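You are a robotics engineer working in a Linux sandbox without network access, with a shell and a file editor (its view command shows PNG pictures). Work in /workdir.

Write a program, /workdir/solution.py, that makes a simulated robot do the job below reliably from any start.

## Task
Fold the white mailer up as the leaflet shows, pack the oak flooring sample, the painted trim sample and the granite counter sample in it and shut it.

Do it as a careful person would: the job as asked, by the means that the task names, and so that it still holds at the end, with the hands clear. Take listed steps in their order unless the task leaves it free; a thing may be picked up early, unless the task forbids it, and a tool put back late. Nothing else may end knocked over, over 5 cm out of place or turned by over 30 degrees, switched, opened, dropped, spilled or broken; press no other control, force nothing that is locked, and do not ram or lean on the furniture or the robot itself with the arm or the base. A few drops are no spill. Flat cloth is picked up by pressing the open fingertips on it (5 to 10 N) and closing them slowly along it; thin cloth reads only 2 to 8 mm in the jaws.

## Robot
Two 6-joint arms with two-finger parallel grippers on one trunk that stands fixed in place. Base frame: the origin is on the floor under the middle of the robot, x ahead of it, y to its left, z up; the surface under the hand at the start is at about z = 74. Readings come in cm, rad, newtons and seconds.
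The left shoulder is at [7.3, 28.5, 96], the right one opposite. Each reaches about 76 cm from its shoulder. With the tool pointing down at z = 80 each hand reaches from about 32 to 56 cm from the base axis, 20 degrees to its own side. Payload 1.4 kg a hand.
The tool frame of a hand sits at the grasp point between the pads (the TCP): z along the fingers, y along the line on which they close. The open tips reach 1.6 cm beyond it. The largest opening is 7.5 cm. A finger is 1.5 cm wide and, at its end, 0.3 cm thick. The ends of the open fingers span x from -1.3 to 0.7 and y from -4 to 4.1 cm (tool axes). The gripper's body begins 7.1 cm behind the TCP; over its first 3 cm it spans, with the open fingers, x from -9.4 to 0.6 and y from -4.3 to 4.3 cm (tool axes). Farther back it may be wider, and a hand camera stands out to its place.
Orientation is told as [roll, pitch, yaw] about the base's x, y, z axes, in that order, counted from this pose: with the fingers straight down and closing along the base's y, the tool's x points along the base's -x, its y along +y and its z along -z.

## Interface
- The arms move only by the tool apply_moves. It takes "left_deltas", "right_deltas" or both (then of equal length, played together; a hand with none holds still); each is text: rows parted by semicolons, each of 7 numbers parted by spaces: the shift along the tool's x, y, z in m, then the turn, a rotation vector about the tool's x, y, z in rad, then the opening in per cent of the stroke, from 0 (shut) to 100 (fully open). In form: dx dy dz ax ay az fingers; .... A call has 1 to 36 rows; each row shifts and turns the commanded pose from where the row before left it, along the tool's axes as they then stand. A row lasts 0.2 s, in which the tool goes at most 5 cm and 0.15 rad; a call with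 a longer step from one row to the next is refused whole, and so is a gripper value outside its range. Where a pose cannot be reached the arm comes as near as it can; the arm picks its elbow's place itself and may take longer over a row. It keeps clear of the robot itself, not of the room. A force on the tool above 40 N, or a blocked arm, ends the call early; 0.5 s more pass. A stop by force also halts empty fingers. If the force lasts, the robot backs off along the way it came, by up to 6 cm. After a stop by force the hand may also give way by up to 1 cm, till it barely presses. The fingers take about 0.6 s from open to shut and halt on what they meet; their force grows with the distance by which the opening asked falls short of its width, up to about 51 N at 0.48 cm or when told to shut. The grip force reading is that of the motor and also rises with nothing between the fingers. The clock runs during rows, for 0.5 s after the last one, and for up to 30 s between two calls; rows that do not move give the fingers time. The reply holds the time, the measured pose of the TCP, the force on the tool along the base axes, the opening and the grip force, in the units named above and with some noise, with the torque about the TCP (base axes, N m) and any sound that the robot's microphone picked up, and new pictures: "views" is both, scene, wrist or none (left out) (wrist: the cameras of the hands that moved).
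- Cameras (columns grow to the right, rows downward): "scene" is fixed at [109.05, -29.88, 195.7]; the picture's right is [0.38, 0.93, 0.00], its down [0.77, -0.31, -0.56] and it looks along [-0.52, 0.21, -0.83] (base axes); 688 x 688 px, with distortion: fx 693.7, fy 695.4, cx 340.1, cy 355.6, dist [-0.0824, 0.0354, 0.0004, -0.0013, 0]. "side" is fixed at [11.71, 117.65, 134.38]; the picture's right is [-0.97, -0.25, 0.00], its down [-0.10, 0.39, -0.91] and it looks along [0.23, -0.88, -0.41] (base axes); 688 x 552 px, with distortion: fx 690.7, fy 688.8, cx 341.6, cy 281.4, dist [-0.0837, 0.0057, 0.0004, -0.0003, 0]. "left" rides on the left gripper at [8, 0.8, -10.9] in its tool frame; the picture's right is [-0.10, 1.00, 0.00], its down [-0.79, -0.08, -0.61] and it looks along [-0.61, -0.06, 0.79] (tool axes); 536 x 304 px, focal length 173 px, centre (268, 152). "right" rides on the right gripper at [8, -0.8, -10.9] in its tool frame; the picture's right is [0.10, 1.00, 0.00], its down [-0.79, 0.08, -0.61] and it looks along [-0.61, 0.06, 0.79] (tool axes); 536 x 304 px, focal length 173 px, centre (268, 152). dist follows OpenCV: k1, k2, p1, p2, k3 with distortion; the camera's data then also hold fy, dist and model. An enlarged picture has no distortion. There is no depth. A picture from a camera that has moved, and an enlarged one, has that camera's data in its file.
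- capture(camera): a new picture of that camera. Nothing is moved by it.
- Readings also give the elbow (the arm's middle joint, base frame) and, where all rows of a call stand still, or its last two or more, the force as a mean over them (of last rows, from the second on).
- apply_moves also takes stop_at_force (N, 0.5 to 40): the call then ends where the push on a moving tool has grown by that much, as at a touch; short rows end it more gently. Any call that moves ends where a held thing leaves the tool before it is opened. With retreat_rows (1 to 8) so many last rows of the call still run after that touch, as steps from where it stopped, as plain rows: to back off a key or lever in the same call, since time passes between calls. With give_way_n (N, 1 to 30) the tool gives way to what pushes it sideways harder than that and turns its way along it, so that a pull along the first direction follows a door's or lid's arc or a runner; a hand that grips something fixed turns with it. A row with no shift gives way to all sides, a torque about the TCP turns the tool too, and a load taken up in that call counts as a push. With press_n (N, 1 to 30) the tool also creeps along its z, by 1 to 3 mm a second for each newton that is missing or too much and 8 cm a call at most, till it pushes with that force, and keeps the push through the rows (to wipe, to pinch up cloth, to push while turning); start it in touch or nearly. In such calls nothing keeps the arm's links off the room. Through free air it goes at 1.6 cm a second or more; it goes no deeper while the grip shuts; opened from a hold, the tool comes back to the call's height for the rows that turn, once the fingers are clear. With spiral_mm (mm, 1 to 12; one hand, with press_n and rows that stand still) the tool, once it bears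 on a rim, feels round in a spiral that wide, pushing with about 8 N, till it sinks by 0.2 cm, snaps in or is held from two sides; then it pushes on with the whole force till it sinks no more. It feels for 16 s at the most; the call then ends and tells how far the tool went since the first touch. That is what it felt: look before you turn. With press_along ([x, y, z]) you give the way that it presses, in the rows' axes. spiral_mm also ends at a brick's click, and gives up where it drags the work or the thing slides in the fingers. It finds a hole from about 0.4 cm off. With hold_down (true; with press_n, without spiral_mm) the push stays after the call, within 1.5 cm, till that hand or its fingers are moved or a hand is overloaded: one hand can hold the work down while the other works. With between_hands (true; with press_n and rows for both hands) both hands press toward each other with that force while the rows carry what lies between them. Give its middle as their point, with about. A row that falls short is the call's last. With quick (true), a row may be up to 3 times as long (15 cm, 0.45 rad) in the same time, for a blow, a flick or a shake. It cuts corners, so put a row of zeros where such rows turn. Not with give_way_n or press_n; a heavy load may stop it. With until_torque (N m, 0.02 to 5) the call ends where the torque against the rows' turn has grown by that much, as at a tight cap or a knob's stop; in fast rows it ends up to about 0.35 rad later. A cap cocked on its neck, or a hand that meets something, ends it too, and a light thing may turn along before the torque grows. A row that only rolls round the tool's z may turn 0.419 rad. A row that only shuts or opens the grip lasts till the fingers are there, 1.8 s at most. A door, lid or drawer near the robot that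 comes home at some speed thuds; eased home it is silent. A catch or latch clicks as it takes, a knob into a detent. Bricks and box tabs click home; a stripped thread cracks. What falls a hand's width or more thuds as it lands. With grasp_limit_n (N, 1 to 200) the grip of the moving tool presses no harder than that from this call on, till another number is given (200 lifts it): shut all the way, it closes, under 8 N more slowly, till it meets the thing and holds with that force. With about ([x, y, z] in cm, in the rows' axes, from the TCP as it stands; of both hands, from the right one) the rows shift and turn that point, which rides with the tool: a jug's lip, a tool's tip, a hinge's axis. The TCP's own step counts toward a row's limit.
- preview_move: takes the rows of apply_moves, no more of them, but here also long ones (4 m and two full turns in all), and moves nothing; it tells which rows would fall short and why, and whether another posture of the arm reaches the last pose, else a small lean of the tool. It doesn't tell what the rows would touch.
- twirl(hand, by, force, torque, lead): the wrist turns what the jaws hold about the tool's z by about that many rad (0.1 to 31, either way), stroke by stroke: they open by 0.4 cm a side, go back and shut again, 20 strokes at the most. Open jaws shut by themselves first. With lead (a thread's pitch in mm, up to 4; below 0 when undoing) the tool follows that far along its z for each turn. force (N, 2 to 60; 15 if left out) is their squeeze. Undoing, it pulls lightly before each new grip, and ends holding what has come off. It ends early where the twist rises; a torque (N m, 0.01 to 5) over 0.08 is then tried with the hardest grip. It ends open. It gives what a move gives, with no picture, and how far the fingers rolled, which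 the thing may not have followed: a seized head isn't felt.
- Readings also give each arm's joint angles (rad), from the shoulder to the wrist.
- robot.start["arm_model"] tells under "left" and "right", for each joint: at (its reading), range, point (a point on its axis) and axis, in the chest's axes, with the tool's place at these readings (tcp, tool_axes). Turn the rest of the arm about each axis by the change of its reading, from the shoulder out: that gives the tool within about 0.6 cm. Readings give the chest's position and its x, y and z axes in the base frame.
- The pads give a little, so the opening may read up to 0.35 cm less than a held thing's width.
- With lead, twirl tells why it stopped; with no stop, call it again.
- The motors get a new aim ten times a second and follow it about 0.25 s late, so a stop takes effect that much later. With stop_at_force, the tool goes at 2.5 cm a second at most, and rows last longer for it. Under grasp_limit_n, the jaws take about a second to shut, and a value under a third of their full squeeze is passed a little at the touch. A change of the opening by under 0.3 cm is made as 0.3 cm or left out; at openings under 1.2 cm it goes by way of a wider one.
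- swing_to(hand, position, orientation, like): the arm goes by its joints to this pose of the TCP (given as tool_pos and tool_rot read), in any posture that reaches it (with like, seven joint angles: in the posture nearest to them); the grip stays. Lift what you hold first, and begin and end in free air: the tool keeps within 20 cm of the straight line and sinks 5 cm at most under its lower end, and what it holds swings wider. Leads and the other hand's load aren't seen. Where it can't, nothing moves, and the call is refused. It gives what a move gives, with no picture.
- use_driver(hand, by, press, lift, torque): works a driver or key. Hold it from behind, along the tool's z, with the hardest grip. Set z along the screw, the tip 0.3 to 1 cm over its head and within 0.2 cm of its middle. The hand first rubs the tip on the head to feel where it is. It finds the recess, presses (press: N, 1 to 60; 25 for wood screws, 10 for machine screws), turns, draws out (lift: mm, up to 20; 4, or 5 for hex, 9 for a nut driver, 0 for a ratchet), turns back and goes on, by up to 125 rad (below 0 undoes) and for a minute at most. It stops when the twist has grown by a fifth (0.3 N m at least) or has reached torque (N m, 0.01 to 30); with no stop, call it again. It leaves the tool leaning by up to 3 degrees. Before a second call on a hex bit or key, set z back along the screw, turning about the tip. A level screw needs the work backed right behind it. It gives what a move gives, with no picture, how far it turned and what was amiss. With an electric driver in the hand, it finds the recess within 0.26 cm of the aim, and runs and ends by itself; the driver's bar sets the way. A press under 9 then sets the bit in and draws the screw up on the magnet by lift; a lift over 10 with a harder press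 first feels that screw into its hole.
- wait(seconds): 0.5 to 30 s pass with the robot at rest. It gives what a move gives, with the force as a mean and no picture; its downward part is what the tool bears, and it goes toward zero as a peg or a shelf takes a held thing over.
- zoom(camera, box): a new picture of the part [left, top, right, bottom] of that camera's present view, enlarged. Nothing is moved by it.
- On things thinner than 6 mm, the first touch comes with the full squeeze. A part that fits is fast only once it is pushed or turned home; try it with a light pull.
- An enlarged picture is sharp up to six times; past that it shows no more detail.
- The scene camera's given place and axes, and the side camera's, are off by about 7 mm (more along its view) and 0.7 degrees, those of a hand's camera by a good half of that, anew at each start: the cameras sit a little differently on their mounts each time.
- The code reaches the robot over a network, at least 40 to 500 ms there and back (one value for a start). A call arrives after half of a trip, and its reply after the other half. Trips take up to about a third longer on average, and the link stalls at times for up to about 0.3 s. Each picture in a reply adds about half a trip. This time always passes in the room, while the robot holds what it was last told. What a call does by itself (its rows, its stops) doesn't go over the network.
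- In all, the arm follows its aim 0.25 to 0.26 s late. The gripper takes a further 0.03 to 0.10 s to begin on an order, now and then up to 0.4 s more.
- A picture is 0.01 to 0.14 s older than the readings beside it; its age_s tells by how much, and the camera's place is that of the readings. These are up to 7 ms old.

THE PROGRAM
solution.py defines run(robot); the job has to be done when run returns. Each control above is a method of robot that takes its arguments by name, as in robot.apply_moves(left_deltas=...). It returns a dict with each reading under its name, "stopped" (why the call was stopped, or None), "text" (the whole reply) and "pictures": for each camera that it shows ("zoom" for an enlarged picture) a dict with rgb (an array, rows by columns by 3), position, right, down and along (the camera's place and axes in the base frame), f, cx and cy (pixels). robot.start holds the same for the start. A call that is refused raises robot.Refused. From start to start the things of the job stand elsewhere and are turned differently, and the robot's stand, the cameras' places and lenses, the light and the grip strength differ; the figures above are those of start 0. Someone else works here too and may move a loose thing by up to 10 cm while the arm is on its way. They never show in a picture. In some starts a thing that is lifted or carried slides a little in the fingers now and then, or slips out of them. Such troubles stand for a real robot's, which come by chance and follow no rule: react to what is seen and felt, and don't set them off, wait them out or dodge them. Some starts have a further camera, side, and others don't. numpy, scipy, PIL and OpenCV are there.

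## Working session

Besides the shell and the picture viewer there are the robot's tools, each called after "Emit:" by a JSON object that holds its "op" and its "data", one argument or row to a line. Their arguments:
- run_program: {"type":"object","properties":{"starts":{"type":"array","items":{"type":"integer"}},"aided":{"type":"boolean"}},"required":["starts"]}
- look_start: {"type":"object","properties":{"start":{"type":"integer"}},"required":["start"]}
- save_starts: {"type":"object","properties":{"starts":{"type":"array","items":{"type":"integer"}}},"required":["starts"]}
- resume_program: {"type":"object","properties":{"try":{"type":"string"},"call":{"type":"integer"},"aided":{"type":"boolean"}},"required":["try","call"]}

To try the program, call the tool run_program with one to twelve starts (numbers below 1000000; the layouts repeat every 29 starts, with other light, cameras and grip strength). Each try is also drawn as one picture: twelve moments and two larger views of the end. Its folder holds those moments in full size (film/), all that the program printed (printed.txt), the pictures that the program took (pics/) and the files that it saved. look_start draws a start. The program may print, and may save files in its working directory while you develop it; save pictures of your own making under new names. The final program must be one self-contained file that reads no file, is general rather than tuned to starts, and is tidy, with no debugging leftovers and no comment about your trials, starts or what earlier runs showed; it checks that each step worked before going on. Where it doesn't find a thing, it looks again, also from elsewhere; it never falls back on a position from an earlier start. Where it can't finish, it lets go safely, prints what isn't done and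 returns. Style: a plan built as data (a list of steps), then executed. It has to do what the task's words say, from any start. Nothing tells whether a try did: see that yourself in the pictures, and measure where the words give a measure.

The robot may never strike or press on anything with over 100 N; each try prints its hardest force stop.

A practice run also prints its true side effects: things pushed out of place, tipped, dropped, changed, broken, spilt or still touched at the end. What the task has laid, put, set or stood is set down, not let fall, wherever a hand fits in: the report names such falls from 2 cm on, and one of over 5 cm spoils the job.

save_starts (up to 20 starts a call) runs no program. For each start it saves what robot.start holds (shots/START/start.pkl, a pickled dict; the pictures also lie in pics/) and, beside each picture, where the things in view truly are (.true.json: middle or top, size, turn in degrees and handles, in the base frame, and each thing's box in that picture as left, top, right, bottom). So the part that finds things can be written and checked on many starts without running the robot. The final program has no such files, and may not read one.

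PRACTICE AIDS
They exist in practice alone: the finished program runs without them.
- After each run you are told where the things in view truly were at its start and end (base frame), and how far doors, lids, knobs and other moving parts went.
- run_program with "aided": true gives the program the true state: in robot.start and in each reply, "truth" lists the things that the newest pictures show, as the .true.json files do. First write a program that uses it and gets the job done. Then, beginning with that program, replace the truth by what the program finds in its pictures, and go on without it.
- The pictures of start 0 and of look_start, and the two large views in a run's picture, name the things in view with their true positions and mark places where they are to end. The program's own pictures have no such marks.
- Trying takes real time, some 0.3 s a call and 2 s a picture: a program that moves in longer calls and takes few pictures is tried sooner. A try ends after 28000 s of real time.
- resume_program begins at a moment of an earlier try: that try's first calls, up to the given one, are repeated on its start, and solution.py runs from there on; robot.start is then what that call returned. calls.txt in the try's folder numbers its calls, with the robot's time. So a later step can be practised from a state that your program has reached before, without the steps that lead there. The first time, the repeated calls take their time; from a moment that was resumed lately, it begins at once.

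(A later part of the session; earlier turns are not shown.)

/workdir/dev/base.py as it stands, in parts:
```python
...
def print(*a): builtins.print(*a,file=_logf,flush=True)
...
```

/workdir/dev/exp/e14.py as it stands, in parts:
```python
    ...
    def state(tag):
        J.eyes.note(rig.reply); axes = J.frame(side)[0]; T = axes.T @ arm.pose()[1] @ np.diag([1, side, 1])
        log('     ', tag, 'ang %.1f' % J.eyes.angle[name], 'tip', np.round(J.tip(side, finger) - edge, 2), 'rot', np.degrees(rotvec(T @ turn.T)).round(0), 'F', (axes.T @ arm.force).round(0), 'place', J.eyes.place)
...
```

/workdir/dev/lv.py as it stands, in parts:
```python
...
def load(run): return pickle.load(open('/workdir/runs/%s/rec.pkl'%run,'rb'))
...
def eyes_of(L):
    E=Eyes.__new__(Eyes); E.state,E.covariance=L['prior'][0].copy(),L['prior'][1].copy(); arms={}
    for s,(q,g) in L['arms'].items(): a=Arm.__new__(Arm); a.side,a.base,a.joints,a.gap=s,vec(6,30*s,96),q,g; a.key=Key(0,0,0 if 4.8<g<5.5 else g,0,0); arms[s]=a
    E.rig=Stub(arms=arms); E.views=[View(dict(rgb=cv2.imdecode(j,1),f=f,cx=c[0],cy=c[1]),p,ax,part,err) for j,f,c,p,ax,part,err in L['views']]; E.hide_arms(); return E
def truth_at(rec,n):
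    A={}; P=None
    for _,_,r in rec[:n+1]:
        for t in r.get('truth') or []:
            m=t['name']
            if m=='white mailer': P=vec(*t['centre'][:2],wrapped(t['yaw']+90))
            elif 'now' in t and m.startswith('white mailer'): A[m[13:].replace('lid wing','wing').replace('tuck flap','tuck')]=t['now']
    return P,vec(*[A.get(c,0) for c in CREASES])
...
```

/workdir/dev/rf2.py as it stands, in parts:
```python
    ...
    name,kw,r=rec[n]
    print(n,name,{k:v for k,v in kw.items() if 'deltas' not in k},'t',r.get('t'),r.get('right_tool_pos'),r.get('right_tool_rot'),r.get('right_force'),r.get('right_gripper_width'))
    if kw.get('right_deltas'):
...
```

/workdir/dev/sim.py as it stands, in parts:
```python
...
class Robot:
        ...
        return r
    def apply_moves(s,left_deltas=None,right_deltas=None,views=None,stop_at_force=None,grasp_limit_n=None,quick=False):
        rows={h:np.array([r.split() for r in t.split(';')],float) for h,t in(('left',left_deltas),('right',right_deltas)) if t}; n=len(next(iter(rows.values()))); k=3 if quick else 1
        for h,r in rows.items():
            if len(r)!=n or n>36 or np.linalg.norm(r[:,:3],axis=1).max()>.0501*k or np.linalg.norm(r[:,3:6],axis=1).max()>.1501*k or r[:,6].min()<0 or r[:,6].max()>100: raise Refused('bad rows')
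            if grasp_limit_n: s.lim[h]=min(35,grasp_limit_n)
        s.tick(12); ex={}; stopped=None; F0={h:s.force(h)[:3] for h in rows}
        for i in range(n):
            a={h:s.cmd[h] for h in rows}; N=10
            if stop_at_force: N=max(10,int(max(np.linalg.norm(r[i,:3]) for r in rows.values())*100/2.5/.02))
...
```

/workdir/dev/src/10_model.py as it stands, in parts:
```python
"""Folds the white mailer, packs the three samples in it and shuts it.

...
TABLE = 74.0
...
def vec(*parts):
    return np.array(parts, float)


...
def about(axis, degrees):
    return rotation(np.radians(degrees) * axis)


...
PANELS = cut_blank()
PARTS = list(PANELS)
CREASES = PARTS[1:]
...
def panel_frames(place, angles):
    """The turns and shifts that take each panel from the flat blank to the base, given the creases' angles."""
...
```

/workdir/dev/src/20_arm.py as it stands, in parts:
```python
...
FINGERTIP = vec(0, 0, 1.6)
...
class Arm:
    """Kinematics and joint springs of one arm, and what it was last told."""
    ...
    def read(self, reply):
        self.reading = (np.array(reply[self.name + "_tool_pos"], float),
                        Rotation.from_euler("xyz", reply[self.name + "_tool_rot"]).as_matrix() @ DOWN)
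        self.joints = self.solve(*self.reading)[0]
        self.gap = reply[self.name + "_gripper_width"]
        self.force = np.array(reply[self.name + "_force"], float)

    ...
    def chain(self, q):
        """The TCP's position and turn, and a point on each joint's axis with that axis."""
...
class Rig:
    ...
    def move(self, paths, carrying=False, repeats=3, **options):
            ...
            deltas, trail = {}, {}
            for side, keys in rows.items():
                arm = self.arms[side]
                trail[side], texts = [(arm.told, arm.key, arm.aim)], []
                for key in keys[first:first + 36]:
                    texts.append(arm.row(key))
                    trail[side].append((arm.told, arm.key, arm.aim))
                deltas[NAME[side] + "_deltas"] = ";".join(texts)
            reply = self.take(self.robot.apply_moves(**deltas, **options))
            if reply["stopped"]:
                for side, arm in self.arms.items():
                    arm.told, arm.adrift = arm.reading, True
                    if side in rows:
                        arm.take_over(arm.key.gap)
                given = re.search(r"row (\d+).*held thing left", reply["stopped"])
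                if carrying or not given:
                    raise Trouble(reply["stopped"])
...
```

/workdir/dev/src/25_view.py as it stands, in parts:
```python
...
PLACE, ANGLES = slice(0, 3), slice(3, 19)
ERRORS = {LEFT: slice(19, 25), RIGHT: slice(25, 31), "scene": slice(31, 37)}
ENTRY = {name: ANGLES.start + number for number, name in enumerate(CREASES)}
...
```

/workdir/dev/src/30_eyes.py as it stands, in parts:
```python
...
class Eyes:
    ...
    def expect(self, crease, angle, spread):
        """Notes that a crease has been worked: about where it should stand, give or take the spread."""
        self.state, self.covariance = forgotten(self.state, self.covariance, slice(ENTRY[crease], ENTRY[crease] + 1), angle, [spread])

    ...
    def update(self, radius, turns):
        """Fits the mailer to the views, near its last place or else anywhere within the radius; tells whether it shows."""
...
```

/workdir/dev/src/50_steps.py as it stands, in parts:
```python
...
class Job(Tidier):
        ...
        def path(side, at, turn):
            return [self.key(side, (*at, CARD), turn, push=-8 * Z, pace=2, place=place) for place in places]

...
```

```bash
cd /workdir/dev; grep -n "tuck" src/10_model.py; cat > ts.py <<'E'
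"""ts.py RUNS: tuck sweep: per stage the true tuck angle and the pad's place in the lid's frame (angle, radius)"""
from lv import *
import re
for run in sys.argv[1:]:
    run=os.path.basename(run)
    try: rec,looks=load(run)
    except Exception: continue
    for i,L in enumerate(looks):
        if L['tag']!='reach<fold_tuck': continue
        st=L['state']; o=[]; a=Arm.__new__(Arm); a.side,a.base=1,vec(6,30,96)
        for n in range(L['call']+1,min(len(rec),L['call']+16)):
            name,kw,r=rec[n]
            if name=='capture': break
            if name!='apply_moves' or 'left_deltas' not in kw: continue
            a.name='left'; a.read(r); p,t=a.chain(a.joints+np.radians(st[ERRORS[1]]))[:2]
            tip=p+t@(FINGERTIP-a.gap/2*Y); loc=about(Z,st[2]).T@(tip-vec(*st[:2],TABLE))-vec(5.4,0,17.59)
            T={t['name'].replace('white mailer ',''):t.get('now') for t in r.get('truth') or []}
            o.append('%3.0f(%3.0f,%.1f)'%(T.get('tuck flap',-1),np.degrees(np.arctan2(-loc[0],loc[2]))%360,np.hypot(loc[0],loc[2])))
        print(run[-3:],' '.join(o[1:-1]),o[-1][:3])
E
python3 ts.py ../runs/047_start1* ../runs/054_start1* ../runs/057_start1*
```

```text
102:        "tuck": ("lid", (22.85, 0), -Y,
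119  44( 36,4.9)  64( 56,4.9)  94( 85,5.0) 108(101,4.6) 118(111,4.4) 136(121,2.4)  77
120  46( 32,4.6)  74( 60,4.4)  99( 88,5.1) 109(102,5.0) 122(118,4.7) 142(138,3.1)  82
121  42( 31,4.8)  73( 61,4.6)  97( 88,5.0) 115(109,4.9) 127(126,4.4) 143(144,2.8)  83
122  44( 33,4.8)  68( 56,4.6)  98( 85,4.9) 119(108,4.7) 136(126,4.3) 153(140,2.9)  88
123  47( 33,4.4)  76( 62,4.3) 102( 93,5.0) 118(112,5.0) 128(126,4.7) 144(143,3.2)  83
124  49( 33,4.3)  66( 52,4.3)  91( 79,4.9)  96( 83,3.9) 104( 92,4.2) 123(111,3.9) 137(118,2.6)  79
125  46( 31,4.1)  74( 62,3.9) 101( 92,4.7) 118(114,4.7) 131(130,4.6) 145(147,3.3)  84
126  45( 36,4.7)  66( 55,4.7)  97( 85,5.1) 117(106,4.9) 132(122,4.6) 149(136,3.1)  85
128  47( 34,4.7)  70( 58,4.7)  91( 82,4.9) 102( 94,4.6) 117(110,4.3) 136(124,2.4)  77
129  45( 35,4.2)  63( 53,4.2)  75( 67,4.2)  96( 86,3.7) 114(102,3.4) 123(110,3.5) 133(114,2.3)  77
130  41( 35,4.5)  55( 50,4.6) 101( 89,4.8) 121(112,4.7) 135(128,4.5) 155(147,3.0)  89
131  44( 38,4.6)  57( 53,4.6)  72( 68,4.6)  94( 86,3.6) 102( 93,3.4) 115(104,3.3) 122(110,3.3) 125(113,2.3)  73
132  45( 34,4.2)  66( 55,4.3) 102( 92,5.0) 113(106,4.9) 125(121,4.5) 141(142,2.7)  81
133  42( 36,4.3)  57( 51,4.3) 101( 90,4.7) 122(113,4.7) 132(125,4.4) 144(143,3.0)  83
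134  43( 34,4.5)  66( 57,4.5) 100( 89,4.9) 120(110,4.8) 135(127,4.4) 147(147,3.2)  85
136  43( 37,4.4)  49( 45,4.4)  97( 86,4.5) 111(101,4.6) 122(112,4.3) 134(127,2.5)  77
138  46( 35,4.2)  62( 50,4.3) 102( 88,4.8) 104( 93,4.9) 126(114,4.4) 140(130,2.7)  80
139  45( 36,4.4)  67( 57,4.4)  98( 88,5.1) 104( 96,5.0) 118(111,4.6) 136(127,2.6)  77
140  44( 35,4.3)  55( 47,4.3) 107( 92,4.8) 113(102,5.1) 125(116,4.7) 142(135,2.9)  82
141  46( 34,4.5)  70( 59,4.5)  99( 91,5.0) 116(110,4.8) 130(129,4.5) 142(151,2.8)  82
142  43( 36,4.7)  61( 53,4.6)  97( 88,5.1) 115(107,4.9) 127(120,4.5) 141(141,2.8)  81
143  44( 37,4.5)  57( 50,4.4)  96( 83,4.4) 107( 97,4.6) 119(108,4.3) 127(115,4.3) 137(127,2.8)  79
144  48( 27,4.4)  81( 64,4.6)  41( 92,4.4)  41(123,4.6)  41(149,3.9)  33(178,2.5)  33
146  42( 34,4.6)  48( 43,4.6)  58( 53,4.2)  93( 82,4.6) 104( 93,4.9) 126(113,4.4) 137(122,2.9)  79
147  46( 34,4.4)  70( 57,4.4)  92( 80,4.6)  96( 82,3.6) 103( 89,3.8) 124(108,3.4) 131(115,2.2)  76
148  45( 36,4.2)  55( 48,4.3) 100( 88,4.6) 110(101,4.7) 123(112,4.3) 137(128,2.7)  79
149  49( 31,4.3)  84( 71,4.8)  42( 97,4.4)  42(128,5.2)  42(152,4.7)  37(174,3.0)  37
149  68( 57,5.4)  66( 65,5.4)  45( 76,4.5)  42(128,5.2)  42(149,4.5)  33(173,2.7)  33
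150  43( 33,4.6)  66( 56,4.5)  99( 88,5.0) 110(101,4.9) 124(117,4.5) 139(134,2.5)  80
151  42( 36,4.7)  56( 50,4.8) 100( 88,5.1) 122(109,4.8) 136(125,4.5) 146(146,3.1)  84
152  45( 34,4.2)  62( 49,4.2) 100( 87,4.6) 102( 91,4.6) 116(104,4.3) 124(113,4.2) 136(127,2.7)  78
154  47( 32,4.3)  77( 62,4.1) 100( 90,5.1) 107(100,5.0) 121(118,4.8) 140(139,2.7)  80
155  45( 34,4.4)  65( 53,4.4) 107( 93,4.9) 124(111,4.7) 139(129,4.4) 150(150,3.2)  87
```

```bash
cd /workdir/dev; sed -n 62,138p src/10_model.py; python3 lv.py 057_start144 60 61 057_start149 54 55
```

```text
    return cv2.Rodrigues(np.asarray(vector, float))[0]


def rotvec(matrix):
    return Rotation.from_matrix(matrix).as_rotvec()


def about(axis, degrees):
    return rotation(np.radians(degrees) * axis)


def wrapped(degrees, period=360):
    return (degrees + period / 2) % period - period / 2


def placed(points, place):
    """Where points of a thing lie on the table when it is at a place (x, y, heading)."""
    return np.asarray(points)[..., :2] @ about(Z, place[2])[:2, :2].T + place[:2]


def seen_from(place, points):
    return (points[..., :2] - place[:2]) @ about(Z, place[2])[:2, :2]


# ---------------------------------------------------------------- the blank

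Panel = namedtuple("Panel", "parent hinge axis outline")


def cut_blank():
    """The flat blank's panels, parents first; a positive angle about `axis` folds a panel up."""
    def both_halves(half):
        return half + [(x, -y) for x, y in half[::-1]]

    panels = {
        "floor": (None, (0, 0), Z, both_halves([(-5.4, 9.33), (5.4, 9.33)])),
        "front wall": ("floor", (-5.4, 0), Y,
                       both_halves([(-11.3, 0.4), (-11.7, 0.9), (-12.46, 1.15), (-12.46, 9), (-5.4, 9)])),
        "back wall": ("floor", (5.4, 0), -Y, both_halves([(5.4, 9), (12.46, 9)])),
        "lid": ("back wall", (12.46, 0), -Y, both_halves([(12.46, 8.2), (22.85, 8.2)])),
        "tuck": ("lid", (22.85, 0), -Y,
                 both_halves([(22.85, 7.65), (27.5, 7.65), (28.45, 7.4), (29.15, 6.7), (29.4, 5.75)])),
    }
    ear = [(5.75, 9), (12.2, 9), (12.15, 11.5), (10.7, 13.85), (6.1, 13.85), (5.75, 13.5)]
    wing = [(12.85, 8.2), (22.3, 8.2), (20.2, 14.25), (17.3, 14.2), (15.5, 13), (14, 11.5), (13, 9.5)]
    inner = [(5.15, 17.11), (4.85, 23.8), (3.7, 23.8), (3.6, 24.15), (2, 24.15), (1.9, 23.8)]
    for side in SIDES:
        own = NAME[side] + " "
        for name, parent, outline in (
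                ("front ear", "front wall", [(-x, y) for x, y in ear]),
                ("back ear", "back wall", ear),
                ("outer wall", "floor", [(-5.55, 9.33), (5.55, 9.33), (5.55, 16.43), (-5.55, 16.43)]),
                ("wall top", own + "outer wall", [(-5.2, 16.43), (5.2, 16.43), (5.2, 17.11), (-5.2, 17.11)]),
                ("inner wall", own + "wall top", inner + [(-x, y) for x, y in inner[::-1]]),
                ("wing", "lid", wing)):
            panels[own + name] = (parent, (0, side * outline[0][1]), side * X, [(x, side * y) for x, y in outline])
    return {name: Panel(parent, vec(*hinge, CARD / 2), axis, np.array([(x, y, CARD / 2) for x, y in outline]))
            for name, (parent, hinge, axis, outline) in panels.items()}


PANELS = cut_blank()
PARTS = list(PANELS)
CREASES = PARTS[1:]
SLOTS = [np.array([(along * x, side * y, CARD / 2) for x, y in ((1.72, 8.33), (4, 8.33), (4, 8.78), (1.72, 8.78))])
         for along in SIDES for side in SIDES]


def panel_frames(place, angles):
    """The turns and shifts that take each panel from the flat blank to the base, given the creases' angles."""
    frames = {"floor": (about(Z, place[2]), vec(*place[:2], TABLE))}
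    for name, angle in zip(CREASES, angles):
        panel = PANELS[name]
        turn, (parent_turn, parent_shift) = about(panel.axis, angle), frames[panel.parent]
        frames[name] = (parent_turn @ turn, parent_turn @ (panel.hinge - turn @ panel.hinge) + parent_shift)
    return [np.array(column) for column in zip(*frames.values())]
```

View /workdir/pics/m.png

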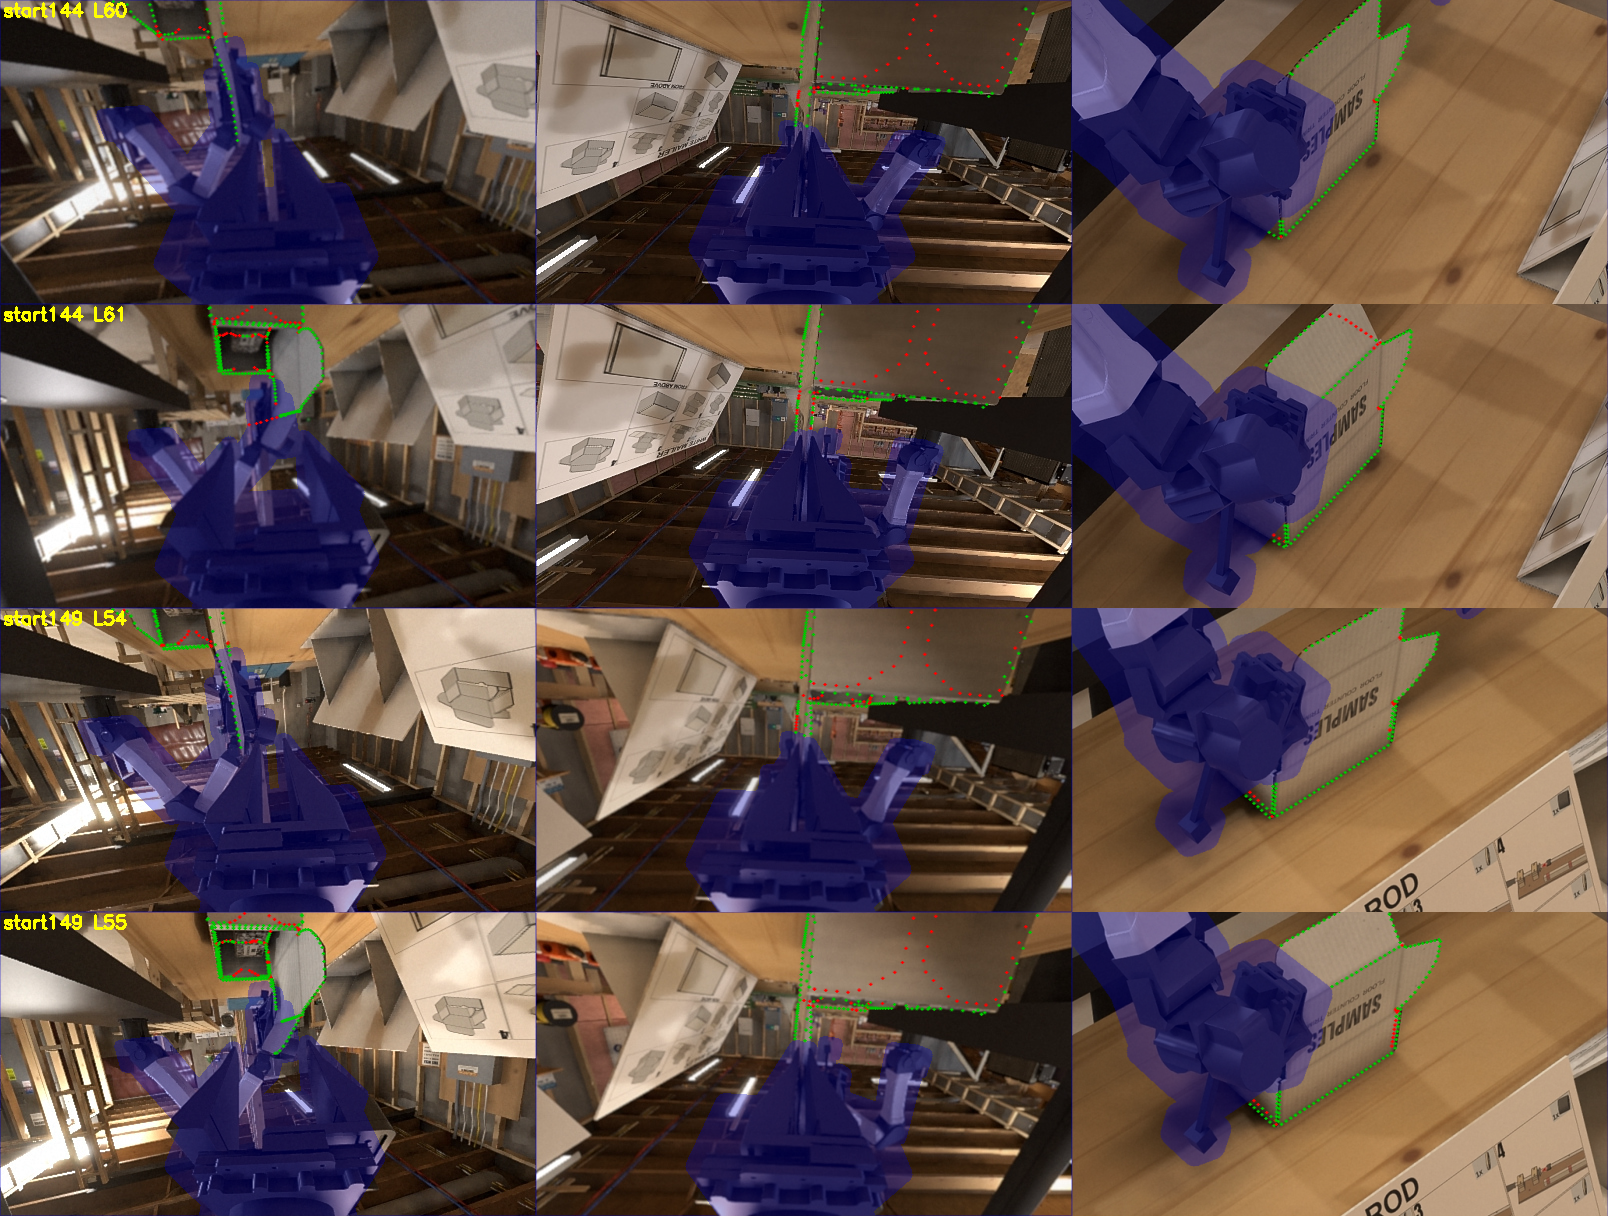

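```bash
cd /workdir/dev; cat > ts2.py <<'E'
"""ts2.py RUNS: tuck sweep: right hand's and lid's x shift per stage"""
from lv import *
import re
for run in sys.argv[1:]:
    run=os.path.basename(run)
    try: rec,looks=load(run)
    except Exception: continue
    for i,L in enumerate(looks):
        if L['tag']!='reach<fold_tuck': continue
        st=L['state']; o=[]; r0=None; l0=None
        for n in range(L['call']-3,min(len(rec),L['call']+16)):
            name,kw,r=rec[n]
            if name=='capture' and n>L['call']: break
            if name!='apply_moves' or 'left_deltas' not in kw: continue
            T={t['name'].replace('white mailer ',''):t for t in r.get('truth') or []}
            x=r['right_tool_pos'][0]; r0=r0 or x; l=T['lid']['centre'][0] if 'lid' in T else np.nan; l0=l0 or l
            o.append('%3.0f(%4.1f,%4.1f)'%(T.get('tuck flap',{}).get('now',-1),x-r0,l-l0))
        print(run[-3:],' '.join(o[1:]),'bw %.0f lid %.0f'%(st[ENTRY['back wall']],st[ENTRY['lid']]),'tilt',rec[n-1][2]['truth'][0].get('tilt'))
E
python3 ts2.py ../runs/054_start1* ../runs/057_start1*
```

```text
131   4(-0.0, 0.0)  44( 0.2, 0.0)  57( 0.1,-0.1)  72(-0.0,-0.1)  94(-0.1,-0.2) 102(-0.4,-0.2) 115(-0.6,-0.4) 122(-0.7,-0.5) 125(-0.3, 0.0)  73(-0.2, 0.0) bw 92 lid -0 tilt 1
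132   8(-0.0,-0.1)  45( 0.3,-0.1)  66( 0.2,-0.1) 102( 0.1, 0.0) 113( 0.0, 0.1) 125( 0.0, 0.3) 141( 0.1, 0.3)  81( 0.2, 0.5) bw 90 lid 0 tilt 1
133   6(-0.0,-0.1)  42( 0.4,-0.2)  57( 0.3,-0.2) 101( 0.1,-0.2) 122( 0.1,-0.1) 132(-0.1,-0.1) 144( 0.0, 0.3)  83( 0.1, 0.4) bw 89 lid -0 tilt 0
134   6(-0.0, 0.0)  43( 0.3,-0.1)  66( 0.2,-0.2) 100( 0.0,-0.1) 120(-0.1,-0.1) 135(-0.4,-0.1) 147(-0.2, 0.2)  85(-0.1, 0.3) bw 90 lid 0 tilt 0
136   5(-0.0, 0.0)  43( 0.2,-0.2)  49(-0.0,-0.4)  97(-0.2,-0.4) 111(-0.3,-0.4) 122(-0.5,-0.4) 134(-0.2, 0.1)  77(-0.2, 0.1) bw 90 lid 1 tilt 1
138   7(-0.0, 0.0)  46( 0.2,-0.1)  62( 0.1,-0.2) 102( 0.1,-0.2) 104(-0.1,-0.2) 126(-0.4,-0.3) 140(-0.2, 0.0)  80(-0.1, 0.2) bw 90 lid -1 tilt 2
139   8(-0.0, 0.0)  45( 0.2, 0.0)  67( 0.2,-0.1)  98( 0.1,-0.1) 104( 0.0, 0.1) 118(-0.2, 0.1) 136(-0.1, 0.2)  77( 0.1, 0.4) bw 90 lid 0 tilt 1
140   6(-0.0, 0.0)  44( 0.1,-0.2)  55(-0.1,-0.3) 107(-0.2,-0.2) 113(-0.4,-0.2) 125(-0.6,-0.2) 142(-0.2, 0.1)  82(-0.1, 0.3) bw 90 lid -0 tilt 1
141   7(-0.0, 0.0)  46( 0.4, 0.1)  70( 0.3, 0.1)  99( 0.4, 0.4) 116( 0.4, 0.5) 130( 0.2, 0.5) 142( 0.4, 0.7)  82( 0.5, 0.8) bw 90 lid -0 tilt 0
142   6(-0.0, 0.0)  43( 0.2, 0.0)  61( 0.2, 0.0)  97( 0.1, 0.0) 115( 0.0, 0.0) 127(-0.3, 0.0) 141(-0.1, 0.3)  81( 0.0, 0.4) bw 91 lid -1 tilt 0
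143   5(-0.0, 0.0)  44( 0.2,-0.1)  57( 0.1,-0.2)  96(-0.1,-0.2) 107(-0.1,-0.2) 119(-0.4,-0.3) 127(-0.6,-0.4) 137(-0.4, 0.0)  79(-0.2, 0.1) bw 90 lid 1 tilt 0
144   8(-0.0, 0.0)  48( 0.6, 0.4)  81( 0.6, 0.4)  41( 0.8, 0.8)  41( 0.7, 0.8)  41( 0.4, 0.5)  33( 0.6, 0.7)  33( 0.6, 0.6) bw 88 lid -1 tilt 0
146   6(-0.0, 0.0)  42( 0.3, 0.0)  48( 0.2,-0.1)  58( 0.1,-0.2)  93( 0.0,-0.3) 104(-0.2,-0.3) 126(-0.7,-0.5) 137(-0.4,-0.1)  79(-0.0, 0.1) bw 90 lid 2 tilt 1
147   6(-0.0, 0.0)  46( 0.3,-0.1)  70( 0.2,-0.1)  92( 0.1,-0.1)  96( 0.0,-0.1) 103(-0.0,-0.2) 124(-0.4,-0.3) 131(-0.0, 0.1)  76( 0.0, 0.1) bw 91 lid -2 tilt 1
148   5(-0.0, 0.0)  45( 0.2, 0.0)  55( 0.0,-0.1) 100( 0.0,-0.1) 110(-0.1,-0.2) 123(-0.3,-0.2) 137(-0.1, 0.2)  79(-0.1, 0.3) bw 90 lid 1 tilt 1
149   8(-0.1,-0.1)  49( 0.5, 0.2)  84( 0.6, 0.3)  42( 0.6, 0.5)  42( 0.6, 0.6)  42( 0.4, 0.4)  37( 0.5, 0.5)  37( 0.4, 0.4) bw 88 lid 0 tilt 0
149  37( 0.0, 0.0)  68( 0.9, 1.0)  66( 1.0, 1.1)  45( 0.8, 1.1)  42( 0.7, 0.8)  42( 0.3, 0.3)  33( 0.4, 0.5)  33( 0.4, 0.3) bw 88 lid 0 tilt 0
150   6(-0.0, 0.0)  43( 0.2, 0.0)  66( 0.1,-0.1)  99(-0.0,-0.1) 110(-0.2, 0.0) 124(-0.4, 0.0) 139(-0.3, 0.2)  80(-0.1, 0.3) bw 90 lid -0 tilt 0
151   5( 0.0, 0.0)  42( 0.2, 0.0)  56( 0.1,-0.2) 100(-0.1,-0.2) 122(-0.2,-0.1) 136(-0.4,-0.1) 146(-0.1, 0.4)  84( 0.0, 0.5) bw 91 lid 0 tilt 0
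152   6(-0.0, 0.0)  45( 0.2,-0.1)  62( 0.0,-0.2) 100(-0.1,-0.3) 102(-0.2,-0.3) 116(-0.5,-0.3) 124(-0.6,-0.4) 136(-0.2, 0.1)  78(-0.1, 0.1) bw 90 lid -0 tilt 2
154   9(-0.0,-0.1)  47( 0.5, 0.2)  77( 0.6, 0.2) 100( 0.7, 0.4) 107( 0.6, 0.5) 121( 0.4, 0.5) 140( 0.4, 0.5)  80( 0.5, 0.6) bw 90 lid -1 tilt 1
155   6(-0.0,-0.1)  45( 0.1,-0.2)  65( 0.1,-0.3) 107(-0.1,-0.2) 124(-0.2,-0.3) 139(-0.4,-0.3) 150(-0.2, 0.1)  87(-0.2, 0.1) bw 90 lid 1 tilt 0
```

```bash
cd /workdir/dev; cat > ts3.py <<'E'
from lv import *
for run in sys.argv[1:]:
    run=os.path.basename(run)
    try: rec,looks=load(run)
    except Exception: continue
    for i,L in enumerate(looks):
        if L['tag']!='reach<fold_tuck': continue
        st=L['state']; a=Arm.__new__(Arm); a.side,a.base=1,vec(6,30,96); a.name='left'
        tu,sh=panel_frames(np.zeros(3),st[ANGLES]); k=PARTS.index('tuck'); h=tu[k]@PANELS['tuck'].hinge+sh[k]-TABLE*Z
        o=[]
        for n in range(L['call']+2,L['call']+4):
            name,kw,r=rec[n]; a.read(r); p,t=a.chain(a.joints+np.radians(st[ERRORS[1]]))[:2]
            tip=p+t@(FINGERTIP-a.gap/2*Y); loc=about(Z,st[2]).T@(tip-vec(*st[:2],TABLE))-vec(5.4,0,17.59)
            T={t['name'].replace('white mailer ',''):t.get('now') for t in r.get('truth') or []}
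            o.append(T.get('tuck flap',-1)-np.degrees(np.arctan2(-loc[0],loc[2])))
        b=Arm.__new__(Arm); b.side,b.base=-1,vec(6,-30,96); b.name='right'; b.read(rec[L['call']+1][2]); p,t=b.chain(b.joints+np.radians(st[ERRORS[-1]]))[:2]
        rt=about(Z,st[2]).T@(p+t@FINGERTIP-vec(*st[:2],TABLE))
        print(run[-3:],'hinge',h,'lead',np.array(o).round(0),'bw %.1f lid %.1f tuck %.1f'%tuple(st[ENTRY[c]] for c in('back wall','lid','tuck')),'right tip',rt, 'Lerr',st[ERRORS[1]])
E
python3 ts3.py ../runs/047_start1* ../runs/054_start1* ../runs/057_start1*
```

```text
119 hinge [ 5.34  0.   17.6 ] lead [9. 8.] bw 89.8 lid 0.6 tuck 1.3 right tip [ 5.22 -5.28 11.41] Lerr [-0.93  0.14 -0.03  0.17 -1.1   0.88]
120 hinge [ 5.67  0.   17.6 ] lead [15. 14.] bw 90.1 lid -1.7 tuck 0.0 right tip [ 5.43 -5.1  11.34] Lerr [-1.27 -0.8   0.44 -3.19  0.24 -4.29]
121 hinge [ 5.74  0.   17.59] lead [12. 12.] bw 90.6 lid -2.8 tuck 0.1 right tip [ 5.36 -5.12 11.57] Lerr [ 0.02  0.12  0.76  1.49 -0.01 -0.4 ]
122 hinge [ 5.55  0.   17.6 ] lead [11. 12.] bw 90.3 lid -1.3 tuck 0.0 right tip [ 5.08 -5.55 10.98] Lerr [ 0.97 -0.06 -0.    1.36  0.57 -3.46]
123 hinge [ 5.86  0.   17.59] lead [15. 14.] bw 88.4 lid 0.2 tuck 0.9 right tip [ 5.3  -5.03 11.3 ] Lerr [ 1.63  0.22 -0.38  2.25 -0.53 -1.5 ]
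124 hinge [ 5.58  0.   17.6 ] lead [15. 14.] bw 90.4 lid -1.7 tuck 1.4 right tip [ 5.22 -5.06 11.63] Lerr [ 0.34 -0.26  0.42  1.24 -0.17  0.68]
125 hinge [ 5.68  0.   17.6 ] lead [15. 13.] bw 89.2 lid -0.2 tuck -0.5 right tip [ 5.02 -5.22 11.32] Lerr [-0.53 -0.24  0.23 -1.82  0.35 -2.15]
126 hinge [ 5.36  0.   17.6 ] lead [ 9. 10.] bw 90.0 lid 0.2 tuck -0.5 right tip [ 5.36 -5.37 11.26] Lerr [-0.73 -0.18 -0.06 -0.7   0.69  1.47]
128 hinge [ 5.6  0.  17.6] lead [14. 12.] bw 89.9 lid -0.9 tuck 0.1 right tip [ 5.07 -4.75 11.29] Lerr [ 0.73 -0.2   0.53  1.37  0.91 -0.  ]
129 hinge [ 5.45  0.   17.6 ] lead [10. 10.] bw 89.6 lid 0.5 tuck -0.5 right tip [ 5.28 -4.76 11.68] Lerr [ 0.42 -0.07  0.13 -0.91  0.87 -0.54]
130 hinge [ 5.37  0.   17.6 ] lead [6. 5.] bw 89.8 lid 0.5 tuck 1.6 right tip [ 5.02 -5.64 10.67] Lerr [-1.67 -0.37  0.49 -1.95 -1.46 -2.51]
131 hinge [ 4.99  0.   17.6 ] lead [6. 4.] bw 91.6 lid -0.4 tuck 1.3 right tip [ 4.88 -5.12 11.5 ] Lerr [ 1.78 -0.18  0.88  3.93 -0.93  1.52]
132 hinge [ 5.48  0.   17.6 ] lead [11. 11.] bw 89.7 lid 0.0 tuck 0.9 right tip [ 5.29 -4.91 11.45] Lerr [-0.54 -0.81  1.   -0.8  -2.22 -3.12]
133 hinge [ 5.63  0.   17.6 ] lead [6. 6.] bw 89.4 lid -0.4 tuck 2.2 right tip [ 5.16 -5.25 11.56] Lerr [-1.41 -0.13 -0.12 -1.25  0.3   3.26]
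134 hinge [ 5.34  0.   17.6 ] lead [ 9. 10.] bw 90.0 lid 0.3 tuck 0.8 right tip [ 5.04 -5.34 11.52] Lerr [-1.09 -0.86  0.61 -2.19 -0.75 -1.93]
136 hinge [ 5.33  0.   17.6 ] lead [6. 4.] bw 89.5 lid 1.2 tuck 0.9 right tip [ 4.98 -4.92 11.14] Lerr [-0.09 -0.35  0.55 -0.53 -1.97  0.17]
138 hinge [ 5.47  0.   17.6 ] lead [12. 12.] bw 90.1 lid -0.6 tuck 0.7 right tip [ 5.08 -4.97 11.28] Lerr [-0.7  -0.31 -0.11 -0.15 -1.97  4.94]
139 hinge [ 5.47  0.   17.6 ] lead [ 9. 10.] bw 89.6 lid 0.2 tuck -0.3 right tip [ 5.35 -5.07 11.63] Lerr [-1.7  -0.2   0.06 -1.07  0.13  0.7 ]
140 hinge [ 5.37  0.   17.6 ] lead [9. 8.] bw 90.2 lid -0.2 tuck 0.3 right tip [ 5.19 -4.97 11.47] Lerr [-0.73  0.11 -0.72 -1.78 -1.7   2.85]
141 hinge [ 5.54  0.   17.6 ] lead [12. 11.] bw 89.8 lid -0.5 tuck 0.7 right tip [ 5.15 -5.05 11.57] Lerr [ 0.    0.29  0.17 -1.2   0.88 -1.45]
142 hinge [ 5.34  0.   17.6 ] lead [7. 8.] bw 90.7 lid -0.8 tuck 1.2 right tip [ 5.16 -5.35 11.26] Lerr [-1.81 -0.18 -0.17 -3.52 -0.25  1.41]
143 hinge [ 5.17  0.   17.6 ] lead [7. 7.] bw 90.2 lid 0.9 tuck 0.8 right tip [ 4.96 -5.13 11.32] Lerr [-2.82 -0.7   0.55 -2.98 -1.6  -0.94]
144 hinge [ 6.06  0.   17.59] lead [21. 16.] bw 88.2 lid -0.6 tuck 2.3 right tip [ 5.72 -5.23 11.46] Lerr [ 1.6  -0.81  0.58  2.04  0.87 -0.64]
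146 hinge [ 5.24  0.   17.6 ] lead [8. 5.] bw 89.5 lid 1.7 tuck 1.0 right tip [ 4.9  -4.6  11.67] Lerr [-1.21 -0.19  0.26  0.67 -0.53  0.74]
147 hinge [ 5.53  0.   17.6 ] lead [12. 13.] bw 90.5 lid -1.6 tuck -1.0 right tip [ 5.4  -4.98 11.5 ] Lerr [-0.34 -0.55 -0.2  -1.61  0.22  0.78]
148 hinge [ 5.13  0.   17.6 ] lead [8. 7.] bw 90.4 lid 0.8 tuck 1.2 right tip [ 4.9  -5.31 11.37] Lerr [-1.1  -0.46  0.42 -0.24 -1.5  -0.29]
149 hinge [ 5.99  0.   17.59] lead [18. 13.] bw 87.9 lid 0.3 tuck -0.1 right tip [ 5.39 -4.94 11.68] Lerr [-0.84 -0.4  -0.19 -2.2   0.33 -4.67]
149 hinge [ 5.84  0.   17.59] lead [11.  2.] bw 88.4 lid 0.3 tuck 36.1 right tip [ 5.45 -5.   11.67] Lerr [-0.93 -0.44 -0.55 -1.38  0.61 -3.63]
150 hinge [ 5.31  0.   17.6 ] lead [10. 11.] bw 90.5 lid -0.3 tuck 1.0 right tip [ 4.84 -5.17 11.37] Lerr [ 0.6  -0.39  0.77  1.82 -0.51 -0.56]
151 hinge [ 5.16  0.   17.6 ] lead [6. 6.] bw 90.6 lid 0.4 tuck -0.4 right tip [ 5.23 -5.29 11.08] Lerr [ 0.5   0.08  0.05  0.96  0.69 -3.11]
152 hinge [ 5.39  0.   17.6 ] lead [12. 12.] bw 90.3 lid -0.5 tuck 0.9 right tip [ 5.09 -5.   11.65] Lerr [ 1.78 -0.05  0.03  1.21 -0.03 -1.79]
154 hinge [ 5.67  0.   17.6 ] lead [15. 15.] bw 89.7 lid -1.1 tuck -1.2 right tip [ 5.36 -4.67 11.47] Lerr [-0.9  -0.66  0.4  -1.58  0.27 -1.49]
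155 hinge [ 5.28  0.   17.6 ] lead [11. 13.] bw 89.7 lid 1.2 tuck -0.3 right tip [ 4.94 -5.44 11.15] Lerr [-0.92 -1.08  0.14 -0.06 -0.1   2.04]
```

```bash
cd /workdir/dev; cat > wide.py <<'E'
"""wide.py TAG 'crease=mean,spread ...' RUNS: redo the looks of a tag with other expectations"""
from lv import *
tag=sys.argv[1]; ex=[(a.split('=')[0].replace('_',' '),*map(float,a.split('=')[1].split(','))) for a in sys.argv[2].split()]
for run in sys.argv[3:]:
    run=os.path.basename(run)
    try: rec,looks=load(run)
    except Exception: continue
    o=[]
    for i,L in enumerate(looks):
        if L['tag']!=tag: continue
        E=eyes_of(L); P,A=truth_at(rec,L['call'])
        for c,m,s in ex: E.expect(c,m,s)
        acc=E.accept; F=[]; E.accept=lambda f:(F.append(f),acc(f))[1]; E.update(*L['args'])
        o.append(' '.join('%s %.0f>%.0f(%.0f)'%(c,L['state'][ENTRY[c]],F[0].state[ENTRY[c]],A[CREASES.index(c)]) for c,_,_ in ex)+' q%.2f'%F[0].share)
    print(run[-3:],' | '.join(o))
E
(python3 wide.py fold_tuck "tuck=60,25" ../runs/047_start1* ../runs/054_start1* ../runs/057_start1* > /tmp/a.txt &  python3 wide.py shut_lid "lid=75,22 tuck=75,22" ../runs/047_start1* ../runs/054_start1* ../runs/056_start132 ../runs/057_start1* > /tmp/b.txt; wait); paste -sd' ' /tmp/a.txt; cat /tmp/b.txt
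```

```text
119 tuck 79>78(77) q0.86 120 tuck 82>82(82) q0.85 121 tuck 84>83(83) q0.89 122 tuck 87>87(88) q0.87 123 tuck 84>84(83) q0.89 124 tuck 81>80(79) q0.86 125 tuck 84>84(84) q0.87 126 tuck 85>85(85) q0.89 127  128 tuck 75>75(77) q0.88 129 tuck 79>77(77) q0.88 130 tuck 90>90(89) q0.88 131 tuck 71>70(73) q0.89 132 tuck 81>80(81) q0.92 133 tuck 84>84(83) q0.89 134 tuck 84>84(85) q0.86 136 tuck 75>75(77) q0.79 137  138 tuck 82>82(80) q0.84 139 tuck 80>80(77) q0.84 140 tuck 82>82(82) q0.87 141 tuck 79>79(82) q0.88 142 tuck 79>77(81) q0.88 143 tuck 80>80(79) q0.86 144 tuck 77>33(33) q0.85 145  146 tuck 81>81(79) q0.87 147 tuck 78>78(76) q0.79 148 tuck 81>81(79) q0.87 149 tuck 37>36(37) q0.90 | tuck 72>32(33) q0.88 150 tuck 82>76(80) q0.81 151 tuck 86>86(84) q0.83 152 tuck 80>82(78) q0.83 153  154 tuck 74>73(80) q0.88 155 tuck 87>84(87) q0.85
119 lid 88>86(91) tuck 91>87(88) q0.82
120 lid 87>86(92) tuck 96>87(88) q0.77
121 lid 88>88(92) tuck 87>87(88) q0.82
122 lid 74>74(75) tuck 96>96(101) q0.86 | lid 75>75(76) tuck 96>99(101) q0.86 | lid 88>88(90) tuck 96>87(90) q0.84
123 lid 89>89(92) tuck 97>86(88) q0.86
124 lid 88>88(92) tuck 92>87(88) q0.81
125 lid 88>87(92) tuck 93>86(88) q0.81
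126 lid 88>86(92) tuck 93>87(88) q0.85
127 
128 lid 88>89(91) tuck 95>87(88) q0.87
129 lid 87>86(91) tuck 91>87(88) q0.84
130 lid 73>73(74) tuck 97>98(102) q0.85 | lid 75>75(76) tuck 97>97(101) q0.81 | lid 75>75(77) tuck 98>98(101) q0.81 | lid 75>75(77) tuck 98>98(101) q0.80
131 lid 88>88(92) tuck 94>87(88) q0.76
132 lid 53>53(53) tuck 65>66(65) q0.89 | lid 53>53(53) tuck 65>66(65) q0.91 | lid 56>53(53) tuck 69>66(65) q0.89
133 lid 88>87(92) tuck 93>87(88) q0.80
134 lid 88>88(92) tuck 98>86(88) q0.80
136 lid 89>88(92) tuck 85>85(88) q0.79
137 
138 lid 87>87(92) tuck 87>86(88) q0.80
139 lid 88>88(92) tuck 94>85(88) q0.79
140 lid 87>87(92) tuck 93>86(88) q0.81
141 lid 87>87(92) tuck 87>87(88) q0.79
142 lid 88>87(92) tuck 87>87(88) q0.83
143 lid 87>86(92) tuck 92>87(88) q0.83
132 lid 52>52(53) tuck 65>65(65) q0.89 | lid 52>52(53) tuck 65>65(65) q0.89 | lid 52>52(53) tuck 65>65(65) q0.89
144 lid 55>55(54) tuck 34>34(34) q0.87 | lid 56>56(54) tuck 34>34(34) q0.87 | lid 91>56(55) tuck 89>35(34) q0.86
145 
146 lid 88>88(92) tuck 93>86(88) q0.83
147 lid 88>87(92) tuck 93>87(88) q0.78
148 lid 87>87(92) tuck 87>86(88) q0.79
149 lid 56>56(54) tuck 35>35(36) q0.88 | lid 56>56(54) tuck 36>36(36) q0.88 | lid 57>57(55) tuck 35>35(36) q0.89 | lid 57>57(55) tuck 35>35(36) q0.89
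150 lid 88>87(92) tuck 92>86(88) q0.83
151 lid 88>88(92) tuck 93>87(88) q0.80
152 lid 86>87(92) tuck 87>87(88) q0.81
153 
154 lid 88>86(92) tuck 88>87(88) q0.79
155 lid 88>88(91) tuck 99>87(88) q0.84
```

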